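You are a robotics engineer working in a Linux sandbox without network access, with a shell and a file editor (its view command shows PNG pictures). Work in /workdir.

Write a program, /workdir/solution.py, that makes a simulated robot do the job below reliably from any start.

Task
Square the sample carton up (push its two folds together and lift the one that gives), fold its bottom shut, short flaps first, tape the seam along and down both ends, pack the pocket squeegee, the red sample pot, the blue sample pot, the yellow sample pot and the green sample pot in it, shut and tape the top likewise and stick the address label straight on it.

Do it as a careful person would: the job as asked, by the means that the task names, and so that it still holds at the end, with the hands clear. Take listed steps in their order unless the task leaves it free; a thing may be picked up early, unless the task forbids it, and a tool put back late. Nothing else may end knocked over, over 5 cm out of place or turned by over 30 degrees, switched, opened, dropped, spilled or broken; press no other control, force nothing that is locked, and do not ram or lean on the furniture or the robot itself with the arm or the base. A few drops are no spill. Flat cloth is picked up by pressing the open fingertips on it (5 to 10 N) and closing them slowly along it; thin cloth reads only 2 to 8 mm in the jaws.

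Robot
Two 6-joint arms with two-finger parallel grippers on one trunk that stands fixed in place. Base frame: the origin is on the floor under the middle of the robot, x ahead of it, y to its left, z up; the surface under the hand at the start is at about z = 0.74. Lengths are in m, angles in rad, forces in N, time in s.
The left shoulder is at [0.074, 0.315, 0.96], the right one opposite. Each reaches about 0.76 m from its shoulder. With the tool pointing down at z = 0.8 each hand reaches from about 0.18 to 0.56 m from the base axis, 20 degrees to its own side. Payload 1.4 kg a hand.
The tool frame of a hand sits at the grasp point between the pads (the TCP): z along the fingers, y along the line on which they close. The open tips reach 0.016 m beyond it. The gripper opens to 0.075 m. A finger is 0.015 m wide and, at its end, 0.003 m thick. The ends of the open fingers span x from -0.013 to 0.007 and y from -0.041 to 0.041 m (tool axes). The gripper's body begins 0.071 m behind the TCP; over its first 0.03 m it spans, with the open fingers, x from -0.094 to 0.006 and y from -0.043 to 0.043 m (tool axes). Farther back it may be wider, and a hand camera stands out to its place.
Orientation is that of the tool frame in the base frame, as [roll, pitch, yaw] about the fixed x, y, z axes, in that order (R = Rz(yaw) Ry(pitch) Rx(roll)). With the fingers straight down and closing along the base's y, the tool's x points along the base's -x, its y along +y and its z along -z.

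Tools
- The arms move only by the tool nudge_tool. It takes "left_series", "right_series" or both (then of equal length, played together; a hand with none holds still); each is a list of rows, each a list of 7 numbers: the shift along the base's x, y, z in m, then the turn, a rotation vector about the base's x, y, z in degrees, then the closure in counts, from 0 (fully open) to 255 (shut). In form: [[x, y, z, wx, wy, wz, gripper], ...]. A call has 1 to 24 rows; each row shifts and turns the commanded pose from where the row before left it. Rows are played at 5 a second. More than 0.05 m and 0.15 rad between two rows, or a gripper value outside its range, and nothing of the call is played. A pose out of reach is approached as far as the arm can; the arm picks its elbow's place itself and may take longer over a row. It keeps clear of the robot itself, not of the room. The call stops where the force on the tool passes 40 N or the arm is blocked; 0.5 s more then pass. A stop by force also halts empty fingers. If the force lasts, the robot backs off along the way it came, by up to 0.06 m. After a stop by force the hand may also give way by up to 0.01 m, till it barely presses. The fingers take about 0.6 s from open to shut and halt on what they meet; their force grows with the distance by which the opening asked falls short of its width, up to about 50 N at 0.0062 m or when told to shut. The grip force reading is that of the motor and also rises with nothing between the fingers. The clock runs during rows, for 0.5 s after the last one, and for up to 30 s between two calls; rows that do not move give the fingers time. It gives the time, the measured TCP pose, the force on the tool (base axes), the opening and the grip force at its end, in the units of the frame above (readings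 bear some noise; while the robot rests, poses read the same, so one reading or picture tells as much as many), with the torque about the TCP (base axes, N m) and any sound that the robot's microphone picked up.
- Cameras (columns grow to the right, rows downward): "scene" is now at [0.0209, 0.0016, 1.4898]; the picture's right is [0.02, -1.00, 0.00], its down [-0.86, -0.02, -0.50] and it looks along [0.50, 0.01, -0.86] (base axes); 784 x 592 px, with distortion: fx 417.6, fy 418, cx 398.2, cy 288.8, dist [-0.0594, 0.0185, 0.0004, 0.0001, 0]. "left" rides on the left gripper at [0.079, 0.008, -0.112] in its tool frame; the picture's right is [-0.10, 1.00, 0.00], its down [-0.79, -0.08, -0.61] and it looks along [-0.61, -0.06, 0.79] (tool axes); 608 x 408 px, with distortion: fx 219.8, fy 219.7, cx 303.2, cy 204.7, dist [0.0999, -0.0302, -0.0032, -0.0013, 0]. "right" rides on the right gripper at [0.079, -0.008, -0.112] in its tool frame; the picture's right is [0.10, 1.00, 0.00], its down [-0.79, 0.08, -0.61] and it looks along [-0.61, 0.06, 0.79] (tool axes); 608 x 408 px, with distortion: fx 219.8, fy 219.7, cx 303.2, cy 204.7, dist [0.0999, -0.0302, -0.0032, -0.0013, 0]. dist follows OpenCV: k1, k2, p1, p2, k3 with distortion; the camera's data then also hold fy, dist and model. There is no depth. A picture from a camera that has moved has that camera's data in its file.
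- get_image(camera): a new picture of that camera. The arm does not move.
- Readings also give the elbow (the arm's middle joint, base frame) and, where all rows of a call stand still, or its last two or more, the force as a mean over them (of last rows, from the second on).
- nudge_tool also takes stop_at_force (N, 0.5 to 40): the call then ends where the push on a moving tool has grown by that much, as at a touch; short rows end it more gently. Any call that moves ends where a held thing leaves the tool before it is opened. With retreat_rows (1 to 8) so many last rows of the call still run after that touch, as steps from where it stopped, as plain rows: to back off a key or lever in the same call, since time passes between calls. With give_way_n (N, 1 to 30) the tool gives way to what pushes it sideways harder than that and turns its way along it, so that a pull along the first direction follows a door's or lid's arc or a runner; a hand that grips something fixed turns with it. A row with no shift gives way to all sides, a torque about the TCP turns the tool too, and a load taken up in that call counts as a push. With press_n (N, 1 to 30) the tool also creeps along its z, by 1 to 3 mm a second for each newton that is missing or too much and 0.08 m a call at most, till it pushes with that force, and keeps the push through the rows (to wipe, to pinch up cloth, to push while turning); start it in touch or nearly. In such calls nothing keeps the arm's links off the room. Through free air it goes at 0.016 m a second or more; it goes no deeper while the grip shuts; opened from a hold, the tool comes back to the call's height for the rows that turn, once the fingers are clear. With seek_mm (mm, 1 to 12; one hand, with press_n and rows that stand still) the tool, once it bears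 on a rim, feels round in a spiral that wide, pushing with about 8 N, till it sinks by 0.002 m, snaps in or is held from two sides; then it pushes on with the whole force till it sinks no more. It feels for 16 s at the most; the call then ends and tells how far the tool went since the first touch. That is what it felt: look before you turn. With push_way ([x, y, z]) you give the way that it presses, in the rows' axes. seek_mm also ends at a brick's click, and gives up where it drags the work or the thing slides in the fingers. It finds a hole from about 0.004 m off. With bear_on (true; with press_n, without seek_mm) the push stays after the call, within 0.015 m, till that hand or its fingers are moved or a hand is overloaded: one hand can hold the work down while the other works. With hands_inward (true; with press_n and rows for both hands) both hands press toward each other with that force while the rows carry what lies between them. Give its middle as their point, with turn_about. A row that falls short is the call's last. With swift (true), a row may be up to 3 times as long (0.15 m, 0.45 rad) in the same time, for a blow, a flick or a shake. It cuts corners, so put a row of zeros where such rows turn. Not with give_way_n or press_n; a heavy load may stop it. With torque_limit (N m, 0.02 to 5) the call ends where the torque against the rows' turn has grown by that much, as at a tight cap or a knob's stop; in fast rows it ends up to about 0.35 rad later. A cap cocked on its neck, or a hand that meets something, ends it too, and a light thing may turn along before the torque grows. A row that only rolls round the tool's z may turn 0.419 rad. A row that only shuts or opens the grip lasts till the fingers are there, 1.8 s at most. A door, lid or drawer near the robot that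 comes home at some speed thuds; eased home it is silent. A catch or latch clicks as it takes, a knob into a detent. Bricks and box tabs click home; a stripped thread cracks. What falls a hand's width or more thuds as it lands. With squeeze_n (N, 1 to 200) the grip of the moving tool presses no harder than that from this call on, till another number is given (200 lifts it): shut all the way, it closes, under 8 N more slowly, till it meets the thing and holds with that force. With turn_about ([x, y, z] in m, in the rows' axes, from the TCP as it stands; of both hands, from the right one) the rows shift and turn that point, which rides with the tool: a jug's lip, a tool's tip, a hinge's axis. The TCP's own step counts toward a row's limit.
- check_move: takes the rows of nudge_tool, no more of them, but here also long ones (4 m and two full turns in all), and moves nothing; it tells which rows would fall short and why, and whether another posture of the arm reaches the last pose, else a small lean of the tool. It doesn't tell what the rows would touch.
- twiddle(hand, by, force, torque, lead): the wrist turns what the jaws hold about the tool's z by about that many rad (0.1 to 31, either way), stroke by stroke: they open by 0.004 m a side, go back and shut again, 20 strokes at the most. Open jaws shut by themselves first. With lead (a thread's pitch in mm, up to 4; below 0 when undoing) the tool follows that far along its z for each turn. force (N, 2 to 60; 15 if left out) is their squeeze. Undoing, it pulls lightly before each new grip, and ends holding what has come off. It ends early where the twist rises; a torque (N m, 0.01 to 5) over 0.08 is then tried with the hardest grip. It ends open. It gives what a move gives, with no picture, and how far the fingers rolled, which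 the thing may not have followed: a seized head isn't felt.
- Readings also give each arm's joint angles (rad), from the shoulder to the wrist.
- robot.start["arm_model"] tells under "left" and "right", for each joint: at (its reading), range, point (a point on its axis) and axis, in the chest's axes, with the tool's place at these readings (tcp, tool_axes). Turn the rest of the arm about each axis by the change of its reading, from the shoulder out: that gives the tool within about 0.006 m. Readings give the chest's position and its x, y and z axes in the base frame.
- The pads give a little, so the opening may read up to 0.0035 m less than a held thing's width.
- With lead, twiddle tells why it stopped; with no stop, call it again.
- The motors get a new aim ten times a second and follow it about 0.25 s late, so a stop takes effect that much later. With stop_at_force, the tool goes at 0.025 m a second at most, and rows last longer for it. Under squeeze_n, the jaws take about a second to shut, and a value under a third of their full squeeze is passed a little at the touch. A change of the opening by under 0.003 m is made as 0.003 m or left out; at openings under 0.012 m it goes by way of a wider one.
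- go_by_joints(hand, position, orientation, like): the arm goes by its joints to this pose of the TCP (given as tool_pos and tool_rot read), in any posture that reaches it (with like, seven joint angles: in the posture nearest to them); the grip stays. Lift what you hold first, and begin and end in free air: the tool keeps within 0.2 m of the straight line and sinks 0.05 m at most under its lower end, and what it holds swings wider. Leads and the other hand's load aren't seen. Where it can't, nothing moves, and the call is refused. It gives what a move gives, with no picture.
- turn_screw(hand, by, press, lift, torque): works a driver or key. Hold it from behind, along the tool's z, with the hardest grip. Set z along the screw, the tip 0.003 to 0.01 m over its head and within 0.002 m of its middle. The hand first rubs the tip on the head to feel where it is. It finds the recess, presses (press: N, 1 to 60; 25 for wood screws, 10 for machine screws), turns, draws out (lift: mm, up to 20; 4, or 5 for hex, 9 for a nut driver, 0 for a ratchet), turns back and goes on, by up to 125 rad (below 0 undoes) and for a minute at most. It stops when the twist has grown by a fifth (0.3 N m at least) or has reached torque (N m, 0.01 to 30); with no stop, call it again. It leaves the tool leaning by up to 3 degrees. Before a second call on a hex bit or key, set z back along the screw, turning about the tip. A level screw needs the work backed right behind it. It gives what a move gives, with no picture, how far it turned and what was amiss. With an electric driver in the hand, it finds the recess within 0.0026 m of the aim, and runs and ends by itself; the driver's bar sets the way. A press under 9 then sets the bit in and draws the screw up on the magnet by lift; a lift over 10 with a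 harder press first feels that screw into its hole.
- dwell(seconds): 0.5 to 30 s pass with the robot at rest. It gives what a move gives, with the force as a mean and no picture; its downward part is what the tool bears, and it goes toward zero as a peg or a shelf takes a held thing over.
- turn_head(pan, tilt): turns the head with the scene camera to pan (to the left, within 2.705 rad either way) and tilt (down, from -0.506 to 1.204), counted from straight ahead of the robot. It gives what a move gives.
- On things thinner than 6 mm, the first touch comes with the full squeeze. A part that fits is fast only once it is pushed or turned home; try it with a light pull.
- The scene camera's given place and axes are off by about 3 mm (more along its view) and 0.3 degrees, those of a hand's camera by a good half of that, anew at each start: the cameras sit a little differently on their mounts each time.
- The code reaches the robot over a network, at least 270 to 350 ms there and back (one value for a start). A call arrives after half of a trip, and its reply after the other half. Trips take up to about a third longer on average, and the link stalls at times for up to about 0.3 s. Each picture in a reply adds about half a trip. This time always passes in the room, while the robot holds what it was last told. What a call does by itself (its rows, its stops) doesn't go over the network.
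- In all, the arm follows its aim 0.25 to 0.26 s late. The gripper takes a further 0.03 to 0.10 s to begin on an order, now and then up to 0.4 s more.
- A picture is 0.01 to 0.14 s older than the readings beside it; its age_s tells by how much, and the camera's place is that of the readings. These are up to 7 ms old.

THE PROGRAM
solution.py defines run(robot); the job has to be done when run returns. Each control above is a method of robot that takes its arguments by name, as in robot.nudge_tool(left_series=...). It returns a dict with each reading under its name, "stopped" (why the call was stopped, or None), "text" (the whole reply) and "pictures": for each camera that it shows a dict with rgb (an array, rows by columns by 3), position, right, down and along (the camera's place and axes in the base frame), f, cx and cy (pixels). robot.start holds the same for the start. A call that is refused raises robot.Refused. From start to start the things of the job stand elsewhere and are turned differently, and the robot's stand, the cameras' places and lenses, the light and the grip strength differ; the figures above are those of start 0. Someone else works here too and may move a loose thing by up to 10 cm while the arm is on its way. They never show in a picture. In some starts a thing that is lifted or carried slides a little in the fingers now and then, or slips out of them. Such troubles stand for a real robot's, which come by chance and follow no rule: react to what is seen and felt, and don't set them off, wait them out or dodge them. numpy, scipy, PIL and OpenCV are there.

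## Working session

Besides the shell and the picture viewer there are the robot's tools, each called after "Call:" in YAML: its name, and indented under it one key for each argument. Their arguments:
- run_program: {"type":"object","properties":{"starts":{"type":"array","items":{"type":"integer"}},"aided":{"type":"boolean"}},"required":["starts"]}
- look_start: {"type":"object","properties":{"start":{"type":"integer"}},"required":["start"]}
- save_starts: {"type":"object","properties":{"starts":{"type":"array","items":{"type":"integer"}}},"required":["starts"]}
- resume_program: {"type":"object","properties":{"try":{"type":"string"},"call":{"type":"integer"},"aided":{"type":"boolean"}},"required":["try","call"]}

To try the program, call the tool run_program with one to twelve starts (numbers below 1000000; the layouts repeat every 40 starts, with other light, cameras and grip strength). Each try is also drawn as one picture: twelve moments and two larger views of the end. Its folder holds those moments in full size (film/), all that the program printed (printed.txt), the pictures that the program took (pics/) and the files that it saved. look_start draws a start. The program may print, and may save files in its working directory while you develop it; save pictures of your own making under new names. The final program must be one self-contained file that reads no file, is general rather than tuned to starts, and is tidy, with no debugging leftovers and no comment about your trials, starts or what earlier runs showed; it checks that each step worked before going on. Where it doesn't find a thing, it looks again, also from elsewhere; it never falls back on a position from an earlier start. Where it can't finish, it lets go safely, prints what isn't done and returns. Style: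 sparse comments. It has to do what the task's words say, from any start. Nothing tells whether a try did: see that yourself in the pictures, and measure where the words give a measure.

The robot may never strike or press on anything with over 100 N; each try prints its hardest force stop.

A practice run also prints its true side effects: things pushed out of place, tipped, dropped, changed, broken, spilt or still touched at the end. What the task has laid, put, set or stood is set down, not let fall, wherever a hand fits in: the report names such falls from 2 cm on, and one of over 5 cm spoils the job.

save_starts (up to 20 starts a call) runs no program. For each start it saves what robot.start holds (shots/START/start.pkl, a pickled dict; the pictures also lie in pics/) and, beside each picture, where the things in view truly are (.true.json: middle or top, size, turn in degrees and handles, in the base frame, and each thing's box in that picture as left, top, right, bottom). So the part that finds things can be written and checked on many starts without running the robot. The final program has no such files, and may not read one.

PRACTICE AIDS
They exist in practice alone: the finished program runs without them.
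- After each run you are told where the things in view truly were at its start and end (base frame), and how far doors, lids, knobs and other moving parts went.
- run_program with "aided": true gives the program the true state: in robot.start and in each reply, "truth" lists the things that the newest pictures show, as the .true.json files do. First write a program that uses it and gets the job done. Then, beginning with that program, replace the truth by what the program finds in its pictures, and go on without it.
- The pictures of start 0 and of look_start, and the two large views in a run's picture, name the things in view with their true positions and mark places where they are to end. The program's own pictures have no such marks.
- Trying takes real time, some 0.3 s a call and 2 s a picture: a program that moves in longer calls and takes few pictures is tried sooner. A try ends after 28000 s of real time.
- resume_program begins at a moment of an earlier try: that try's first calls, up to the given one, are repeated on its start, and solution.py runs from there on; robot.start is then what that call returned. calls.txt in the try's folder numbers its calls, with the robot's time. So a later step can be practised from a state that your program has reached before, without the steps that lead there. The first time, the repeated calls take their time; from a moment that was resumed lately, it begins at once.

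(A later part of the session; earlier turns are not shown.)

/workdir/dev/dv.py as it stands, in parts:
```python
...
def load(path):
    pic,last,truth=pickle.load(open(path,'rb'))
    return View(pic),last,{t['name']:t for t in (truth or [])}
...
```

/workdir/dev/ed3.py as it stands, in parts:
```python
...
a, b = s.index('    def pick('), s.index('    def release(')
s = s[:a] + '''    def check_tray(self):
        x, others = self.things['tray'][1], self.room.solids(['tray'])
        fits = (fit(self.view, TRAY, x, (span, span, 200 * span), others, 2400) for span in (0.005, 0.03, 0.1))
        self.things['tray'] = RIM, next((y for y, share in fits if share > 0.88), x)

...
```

View /workdir/pics/b.png

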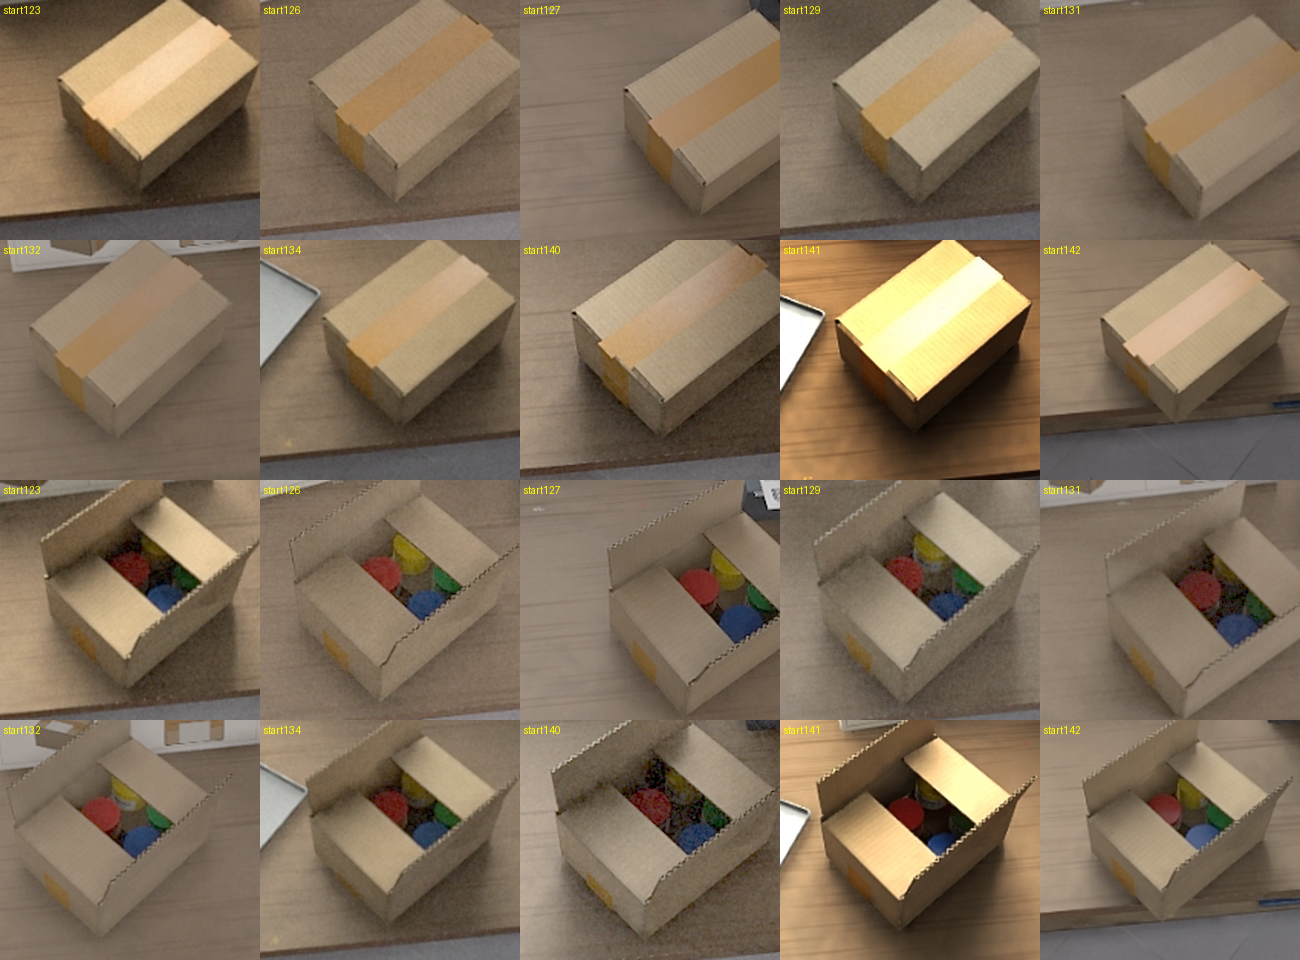

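```bash
cd /workdir; cmp solution.py dev/final_106.py && echo same; wc solution.py; ls; ls -d */ | head -30; ls runs 2>/dev/null | tail -15
```

```text
same
  2721  16587 132195 solution.py
__pycache__
dev
hyp.pkl
hyp2.pkl
pics
runs
shots
solution.py
start0
__pycache__/
dev/
pics/
runs/
shots/
start0/
101_start121
102_start121
103_start121
104_start119
105_start121
106_start123
106_start126
106_start127
106_start129
106_start131
106_start132
106_start134
106_start140
106_start141
106_start142
```

```bash
cd /workdir; ls dev
```

```text
arms.py
both.py
build.sh
c1.py
cam.py
dbg.py
defs.py
dv.py
e.py
e1.py
e2.py
e_roll.py
ed1.py
ed10.py
ed11.py
ed2.py
ed3.py
ed4.py
ed5.py
ed6.py
ed7.py
ed8.py
ed9.py
ends.py
f1.py
f10.py
f11.py
f12.py
f13.py
f14.py
f15.py
f16.py
f2.py
f20.py
f21.py
f22.py
f23.py
f24.py
f25.py
f26.py
f27.py
f28.py
f3.py
f4.pkl
f4.py
f5.py
f6.py
f7.py
f8.py
f9.py
final_081.py
final_106.py
find.py
g1.py
g10.py
g11.py
g12.py
g13.py
g14.py
g2.py
g3.py
g4.py
g5.py
g6.py
g7.py
g8.py
g9.py
h1.py
hues.pkl
hues.py
job.py
job_071.py.bak
job_098.py.bak
k1.py
k2.py
k3.py
k4.py
k5.py
kin.py
lay.py
lg.sh
lint.py
mid.py
mid2.py
mont.py
mv.py
old
ot.py
ov.py
p1.py
p10.py
p11.py
p2.py
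p3.py
p4.py
p5.py
p6.py
p7.py
p8.py
p9.py
pack.py
pack_071.py.bak
parts.txt
poses.py
q1.py
q10.py
q11.py
q2.py
q3.py
q4.py
q5.py
q6.py
q7.py
q8.py
q9.py
r
room.py
see.py
show.sh
sqcol.npy
st.py
sub.py
t1.py
t2.py
t3.py
t4.py
tr.sh
w1.py
wrap.py
x1.py
x2.py
x3.py
y1.py
y10.py
y11.py
y12.py
y2.py
y3.py
y4.py
y5.py
y6.py
y7.py
y8.py
y9.py
zoom.py
```

```bash
cd /workdir; ls runs/106_start134 runs/106_start134/film; ls runs/106_start134/pics | wc -l; ls runs/106_start134/pics | grep scene.png | tr '\n' ' '; cat dev/mid2.py; cat dev/ends.py
```

```text
runs/106_start134:
calls.txt
film
film.png
pics
printed.txt
solution.py

runs/106_start134/film:
00_0s.png
01_171s.png
02_698s.png
03_925s.png
04_1061s.png
05_1235s.png
06_1297s.png
07_1451s.png
08_1560s.png
09_1698s.png
10_1804s.png
11_1808s.png
228
000_scene.png 004_scene.png 006_scene.png 008_scene.png 044_scene.png 046_scene.png 048_scene.png 050_scene.png 051_scene.png 053_scene.png 055_scene.png 059_scene.png 080_scene.png 083_scene.png 103_scene.png 107_scene.png 132_scene.png 135_scene.png 154_scene.png 157_scene.png 167_scene.png 170_scene.png 186_scene.png 189_scene.png 199_scene.png 202_scene.png 214_scene.png 218_scene.png 248_scene.png 251_scene.png 281_scene.png 283_scene.png 300_scene.png 303_scene.png 314_scene.png 381_scene.png 385_scene.png 396_scene.png 399_scene.png 413_scene.png 416_scene.png 431_scene.png 434_scene.png 443_scene.png 446_scene.png 456_scene.png 458_scene.png 471_scene.png 484_scene.png 487_scene.png 500_scene.png 514_scene.png 517_scene.png 519_scene.png 521_scene.png 536_scene.png 551_scene.png 554_scene.png 567_scene.png 581_scene.png 584_scene.png 586_scene.png 588_scene.png 601_scene.png 615_scene.png 619_scene.png 630_scene.png 633_scene.png 647_scene.png 650_scene.png 659_scene.png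 662_scene.png 673_scene.png 677_scene.png 704_scene.png 707_scene.png 736_scene.png 738_scene.png 752_scene.png 755_scene.png 766_scene.png 829_scene.png 832_scene.png 843_scene.png 845_scene.png 858_scene.png 861_scene.png 883_scene.png 885_scene.png """mid2.py RUN : left end wall after top taping (both tapes), and contents after the short flaps"""
import sys, glob, json, numpy as np
from PIL import Image, ImageDraw
ds = sorted(glob.glob('/workdir/runs/%s_*' % sys.argv[1]))
S = Image.new('RGB', (1300, 240 * 4))
for i, d in enumerate(ds):
    calls = [l.split() for l in open(d + '/calls.txt')]
    pics = sorted(glob.glob(d + '/pics/*.png'), key=lambda f: int(f.split('/')[-1].split('_')[0]))[3:]
    at = dict(zip([int(c[0]) for c in calls if c[3] == 'get_image'], pics))
    dw = [int(c[0]) for c in calls if c[3] == 'dwell']
    scene = [n for n in at if 'scene' in at[n]]
    late = [n for n in scene if n > dw[-1]]
    taped = late[int(np.argmax(np.diff(late))) + 1]
    for row, (n, point, r) in enumerate(((taped, (0.38, -0.06, 0.81), 85), ([n for n in scene if n < dw[-2]][-2], (0.40, -0.08, 0.82), 85))):
        f = at[n]; c = json.load(open(f[:-3] + 'json'))
        v = np.array(point) - c['position']
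        z = v @ c['along']; px = c['cx'] + c['f'] * (v @ c['right']) / z; py = c['cy'] + c['f'] * (v @ c['down']) / z
        m = np.array(Image.open(f).crop((int(px - r), int(py - .92 * r), int(px + r), int(py + .92 * r))).resize((260, 240), Image.LANCZOS)) / 255.
        m = Image.fromarray((255 * m ** (np.log(0.45) / np.log(m.mean()))).astype(np.uint8))
        ImageDraw.Draw(m).text((4, 4), d.split('_')[-1], fill='yellow')
        S.paste(m, (i % 5 * 260, (i // 5 + 2 * row) * 240))
S.save('/workdir/pics/b.png')
"""ends.py RUN : last scene picture of each try, cropped about the carton"""
import sys, glob, json, numpy as np
from PIL import Image, ImageDraw
ds = sorted(glob.glob('/workdir/runs/%s_*' % sys.argv[1]))
S = Image.new('RGB', (1300, 300 * ((len(ds) + 3) // 4)))
for i, d in enumerate(ds):
    best = None
    for f in sorted(glob.glob(d + '/pics/*_scene.png'), key=lambda f: -int(f.split('/')[-1].split('_')[0])):
        c = json.load(open(f[:-3] + 'json'))
        v = np.array([0.39, -0.06, 0.82]) - c['position']
        z = v @ c['along']; px = c['cx'] + c['f'] * (v @ c['right']) / z; py = c['cy'] + c['f'] * (v @ c['down']) / z
        if 130 < px < 650: break
    m = Image.open(f).crop((int(px - 115), int(py - 106), int(px + 115), int(py + 106))).resize((325, 300), Image.LANCZOS)
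    ImageDraw.Draw(m).text((4, 4), d.split('_')[-1], fill='yellow')
    S.paste(m, (i % 4 * 325, i // 4 * 300))
S.save('/workdir/pics/b.png')
```

```bash
cd /workdir/dev; grep -n "def " job.py pack.py | head -150
```

```text
job.py:8:def called(name):
job.py:15:    def __init__(self, robot):
job.py:25:    def carton(self):
job.py:29:    def roll(self):
job.py:32:    def expect(self, spot=None, roll=None, walls=None, short=None, long=None):
job.py:39:    def rim(self, x):
job.py:42:    def top(self, x):
job.py:45:    def look(self, pan=PANS[0]):
job.py:52:    def park(self, *hands):
job.py:57:    def head_views(self, h):
job.py:62:    def hand_views(self, h):
job.py:68:    def views(self, h, by_hand):
job.py:73:    def spot(self, view, name):
job.py:74:        def misleading(point):
job.py:86:    def credit(self, name, x):
job.py:92:    def search(self, h, *names, also=(), by_hand=False):
job.py:96:        def settle(name, least):
job.py:110:    def calibrate(self):
job.py:132:    def take_stock(self):
job.py:148:    def locate(self, pan, walls=0.0, short=0.0, long=0.0, former=None):
job.py:157:        def likely(shape, guess):
job.py:173:    def see_carton(self, **free):
job.py:185:    def in_place(self):
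job.py:191:    def ways_up(self, station, height, skip=()):
job.py:194:    def descend(self, ways):
job.py:200:    def rise(self, height, *hands, skip=()):
job.py:204:    def begin(self, station, height, need=None, usual=None, **openings):
job.py:220:    def finish(self, height, **free):
job.py:225:    def standing_room(self, roll, x, pressed=True):
job.py:229:    def clamp_room(self, roll, *spots, askew=False):
job.py:239:    def arrange(self, need, usual, pressed=True):
job.py:243:        def worth(spot, clamped=upright):
job.py:262:    def sliding_way(self, x, spot):
job.py:264:        def leg(a, b):
job.py:267:        def room(way):
job.py:273:    def slide(self, spot):
job.py:284:    def take(self, stance, need=None, usual=None):
job.py:287:        def station(x):
job.py:295:    def clamp_force(self):
job.py:298:    def convey(self, stations, **pace):
job.py:307:    def put(self, spot, roll, stance, **free):
job.py:314:    def carry(self, goal):
job.py:316:        def hold(*spots):
job.py:329:    def rolling_room(self, x, stance=(66, 0)):
job.py:333:    def roll_over(self):
job.py:337:        def station(spot, share, force=0.0):
job.py:342:        def worth(spot):
job.py:360:def roomiest(room, choices):
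job.py:366:def best_spot(worth, usual):
job.py:378:def flat_carton(x):
job.py:385:    def scoop_slope(self, x):
job.py:387:        def room(slope):
job.py:391:    def post(self, x):
job.py:393:        def room(post):
job.py:398:    def squaring_room(self, x):
job.py:403:    def expect_walls(self, angle):
job.py:406:    def open_tube(self):
job.py:410:        def station(x, gap=0.008, along=0.27, height=0.018):
job.py:431:    def raise_walls(self):
job.py:448:    def rock(self, angle, seconds):
job.py:452:        def station(x):
job.py:455:        def lead(angles):
job.py:476:    def square_up(self, within=1.8):
job.py:498:    def turn_bottom_up(self):
job.py:503:    def stand_upright(self):
job.py:507:    def splay_long(self):
job.py:511:        def station(x, angle, moment=0.0):
job.py:522:    def fold_short(self):
job.py:525:        def station(x, share, first=-25, pushing=1.0):
job.py:543:    def taping_room(self, x):
job.py:551:    def steadying(self):
job.py:555:    def folding_room(self, x):
job.py:561:    def crease(self, h, first, station):
job.py:572:    def fold_far(self):
job.py:576:        def station(x):
job.py:595:    def fold_near(self):
job.py:612:    def fold_long(self):
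job.py:622:    def close_look(self, h, name, confirmed):
job.py:631:    def hover(self, h, name, grasp, opening):
job.py:657:    def lift_gun(self, grasp):
job.py:673:    def leave_gun(self, x):
job.py:676:    def lay_gun(self, x, pose):
job.py:686:    def wrist_turn(self, x):
job.py:690:    def gun_at_hand(self):
job.py:693:    def shift_gun(self, goal):
job.py:695:        def hold(x, pitch, lean):
job.py:698:        def worth(x, pitch, lean):
job.py:702:        def grasp(x):
job.py:712:    def has_gun(self):
job.py:717:    def take_gun(self):
job.py:722:        def grasp(x):
job.py:730:    def return_gun(self):
job.py:737:    def straighten_gun(self):
job.py:743:    def hold_seam(self):
job.py:753:        def brace(push):
job.py:759:    def glide(self, top, *way):
job.py:765:    def roll_tape(self, top, *way):
job.py:774:    def start_tape(self, top, brace):
job.py:792:    def lay_tape(self, top):
job.py:795:        def along(*places):
job.py:817:    def leave_corner(self):
job.py:825:    def is_taped(self):
job.py:831:    def tape(self):
pack.py:17:def tilted(turn, roll, pitch):
pack.py:21:def aligned(name, x, turn):
pack.py:26:def packable(name, roll, pitch, *_):
pack.py:30:def gripping(name, x, turn, roll, pitch, aside=0.0):
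pack.py:40:def beads_of(name, x):
pack.py:47:    def plan_grip(self, name, x):
pack.py:52:        def worth(d):
pack.py:66:    def check_tray(self):
pack.py:71:    def pick(self, name):
pack.py:75:        def grasp(x):
pack.py:82:        def grips_well():
pack.py:99:    def has_hold(self):
pack.py:105:    def release(self, opening):
pack.py:109:    def bring_near(self, name, angles):
pack.py:133:    def floor_stations(self, name, x):
pack.py:143:    def way_out(self, x, pose):
pack.py:148:    def carry_over(self, name, pose):
pack.py:161:    def lower_in(self, name):
pack.py:180:    def put_in(self, name):
pack.py:197:    def packing_room(self, x):
pack.py:204:    def spread(self):
pack.py:208:        def station(x, angle, moment=0.0):
pack.py:218:    def pack(self, name):
pack.py:232:    def label_grip(self, x, more=()):
pack.py:240:    def label_place(self, x):
pack.py:244:    def labelling_room(self, x):
pack.py:253:    def peel(self):
pack.py:281:    def lay_label(self, middle, u):
pack.py:284:    def leave_label(self, middle, u):
pack.py:290:    def smooth_label(self, middle, u):
pack.py:307:    def label(self):
pack.py:308:        def over(x):
pack.py:327:    def lay_down(self):
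pack.py:333:    def return_label(self):
pack.py:340:    def withdraw(self):
pack.py:349:    def let_go(self, for_good):
pack.py:360:    def attempt(self, step):
pack.py:374:    def steps(self):
pack.py:375:        def closing(end):
pack.py:390:def run(robot):
```

```bash
cd /workdir/dev; sed -n 735,860p job.py; grep -n "def roller\|def tape_\|def corner\|def gun_\|def laying\|def seam" poses.py
```

```text
        self.lay_gun(x, on_handle(x))

    def straighten_gun(self):
        self.search('right', 'gun')
        if (abs(self.things['gun'][1] - self.gun_home) > (0.03, 0.03, 20)).any():
            self.shift_gun(self.gun_home)
        self.park()

    def hold_seam(self):
        """Presses both long flaps shut with the left hand. Gives its pose for a push along the seam."""
        body = self.body
        top = self.top(self.begin(lambda x: {'left': on_seam(self.top(x), 0, 0.055)}, 0.04, left=0.07))
        body.follow([{'left': on_seam(top, force, z)} for force, z in ((1, 0.032), (4, 0.022), (8, 0.012), (14, 0.002))], limit=3, step=0.012)
        body.jaws(left=0.036)
        body.relax('left')
        body.move(left=on_seam(top, 18), step=0.012)
        p, R = body.pose('left')

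        def brace(push):
            return pressing((p, R), push * top[1] - 18 * Z, p + R @ PAD_EDGE)
        body.move(left=brace(0), step=0.012)
        self.expect(long=90)
        return brace

    def glide(self, top, *way):
        """Takes the gun through the air, round an edge of the carton."""
        self.body.relax('right')
        self.body.move(right=[rolling(top, *w) for w in way], step=0.01, turn=0.05)
        self.body.settle('right')

    def roll_tape(self, top, *way):
        """Rolls the gun on the carton. Gives how far the roller stands from its aim at the end."""
        for w in way:
            self.body.follow([{'right': rolling(top, *w)}], limit=6, yielding=['right'], step=0.008, turn=0.05)
            lag = roller_of(self.body.pose('right')) - roller_of(self.body.aim('right'))
            if abs(lag[2]) > 0.03 or self.body.width('right') < 0.012:
                raise Trouble('the tape gun lost its way on the carton')
        return lag

    def start_tape(self, top, brace):
        """Sticks the tape's end to the right wall and rolls it up. Gives the carton's top as the roller felt it."""
        body, u = self.body, top[1]
        self.room.travel(right=rolling(top, WALL + 0.02, 0.05, 5))
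        for force, lean in ((6, 5), (8, -3), (9, 1)):
            self.glide(top, (WALL + 0.012, -0.056, lean))
            self.roll_tape(top, (WALL, -0.056, lean, -2 * u))
            body.heard = ''
            body.move(left=brace(0.7 * force), right=rolling(top, WALL, -0.056, lean, -force * u), step=0.008)
            off = self.roll_tape(top, *[(WALL, z, lean, -force * u) for z in (-0.045, -0.033, -0.021, -0.011)]) @ u
            top = (top[0] + (off - np.clip(off, -0.005, 0.005)) * u, *top[1:])
            body.relax('right')
            body.move(left=brace(0), right=rolling(top, WALL + 0.003, -0.007, lean), step=0.01)
            if 'rip' in body.heard:
                return top
            self.glide(top, (WALL + 0.012, -0.011, 5))
        raise Trouble('the tape does not stick')

    def lay_tape(self, top):
        body, u, r = self.body, top[1], ROLLER_RADIUS

        def along(*places):
            return [(s, r, np.interp(s, (-0.1, -0.02, 0.025, 0.1), (32, 20, 15, 12)), -np.interp(s, (-0.1, -0.06), (6, 8)) * Z) for s in places]
        self.glide(top, (WALL + 0.002, 0.018, 8), (HALF_L - 0.01, 0.018, 12))
        self.roll_tape(top, (HALF_L - 0.011, r, 12, -3 * Z), *along(0.095, 0.078, 0.06, 0.042, 0.025))
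        body.move(left=[(*body.aim('left'), 0.15 * body.goal['left'][2]), shifted(on_seam(top, 0, 0.025), -0.025 * u)], step=0.012)
        body.jaws(left=0, rows=1)
        body.move(left=[on_corner(top, 0, 0.03), on_corner(top, 0, 0.012)], step=0.02)
        body.settle('left')
        body.follow([{'left': on_corner(top, force)} for force in (3, 8, 10.5 if self.packed else 14)], limit=3, yielding=['left'], step=0.012)
        self.roll_tape(top, *along(0.02, 0, -0.02, -0.04, -0.06, -0.08, -0.095))
        self.glide(top, (-0.098, r + 0.002, 32), (-0.105, r + 0.008, 32), (-WALL - 0.008, r + 0.002, 33))
        self.glide(top, (-WALL - 0.008, -0.002, 38), (-WALL - 0.006, -0.012, 45))
        self.roll_tape(top, (-WALL, -0.012, 46, 2 * u), *[(-WALL, z, 47, 4 * u) for z in (-0.014, -0.024, -0.036, -0.048, -0.058)])
        body.heard = ''
        for lean in (42, 37, 32, 28, 24):
            if lean > 35 or 'snap' not in body.heard:
                self.roll_tape(top, (-WALL, -0.058, lean, 4 * u))
        body.relax('right')
        away = (-WALL - 0.002, -0.058, 32), (-WALL - 0.02, -0.05, 30), (-WALL - 0.02, 0, 22), (-WALL - 0.015, 0.06, 15)
        body.move(right=[rolling(top, *w) for w in away], step=0.012)
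        body.move(right=rolling(top, 0.15, 0.07, 10))

    def leave_corner(self):
        """Rocks the left hand upright on its fingertip, which may have dug into the card, and lifts it off."""
        self.body.let_up('left')
        p, R = self.body.aim('left')
        tip, axis = p + R @ PAD_EDGE, cross(Z, R[:, 2])
        self.body.move(left=[touch(tip, rot(axis, a) @ R, -2 * Z, PAD_EDGE) for a in np.linspace(0, 35, 5)], step=0.012)
        self.rise(0.07, 'left')

    def is_taped(self):
        c, u, w = self.top(self.see_carton())
        view, end = self.seen[1], c - (HALF_L + 0.002) * u
        return (taped_share(view, c - 0.09 * u, c + 0.09 * u, w) > 0.6
                and taped_share(view, end - 0.015 * Z, end - 0.04 * Z, w) > 0.2)

    def tape(self):
        self.loose = {'long': 16}
        for _ in range(2):
            self.arrange(self.taping_room, TAPING)
            self.take_gun()
            self.see_carton()
            brace = self.hold_seam()
            self.lay_tape(self.start_tape(self.top(self.see_carton()), brace))
            self.leave_corner()
            self.return_gun()
            self.park()
            if self.is_taped():
                return self.expect(short=90)
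        raise Trouble('the tape does not lie on the seam')
194:def roller_of(pose):
209:def laying(middle, along, height, turn):
```

```bash
cd /workdir/dev; cat > tab.py <<'E'
"""tab.py RUN_start... : enlarged left end wall after the top taping"""
import sys, glob, json, numpy as np
from PIL import Image, ImageDraw
ds = ['/workdir/runs/' + a for a in sys.argv[1:]]
S = Image.new('RGB', (1300, 430 * ((len(ds) + 2) // 3)))
for i, d in enumerate(ds):
    calls = [l.split() for l in open(d + '/calls.txt')]
    pics = sorted(glob.glob(d + '/pics/*.png'), key=lambda f: int(f.split('/')[-1].split('_')[0]))[3:]
    at = dict(zip([int(c[0]) for c in calls if c[3] == 'get_image'], pics))
    dw = [int(c[0]) for c in calls if c[3] == 'dwell']
    late = [n for n in at if 'scene' in at[n] and n > dw[-1]]
    n = late[int(np.argmax(np.diff(late))) + 1]
    f = at[n]; c = json.load(open(f[:-3] + 'json')); r = 75
    print(d, n, f)
    v = np.array((0.38, -0.06, 0.81)) - c['position']
    z = v @ c['along']; px = c['cx'] + c['f'] * (v @ c['right']) / z; py = c['cy'] + c['f'] * (v @ c['down']) / z
    m = np.array(Image.open(f).crop((int(px - r), int(py - r), int(px + r), int(py + r))).resize((430, 430), Image.LANCZOS)) / 255.
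    m = Image.fromarray((255 * m ** (np.log(0.45) / np.log(m.mean()))).astype(np.uint8))
    ImageDraw.Draw(m).text((4, 4), d.split('_')[-1], fill='yellow')
    S.paste(m, (i % 3 * 432, i // 3 * 430))
S.save('/workdir/pics/b.png')
E
python3 tab.py 106_start134 106_start140 106_start123 106_start126 106_start141 106_start142
```

```text
/workdir/runs/106_start134 796 /workdir/runs/106_start134/pics/829_scene.png
/workdir/runs/106_start140 828 /workdir/runs/106_start140/pics/862_scene.png
/workdir/runs/106_start123 790 /workdir/runs/106_start123/pics/822_scene.png
/workdir/runs/106_start126 833 /workdir/runs/106_start126/pics/865_scene.png
/workdir/runs/106_start141 841 /workdir/runs/106_start141/pics/874_scene.png
/workdir/runs/106_start142 827 /workdir/runs/106_start142/pics/861_scene.png
```

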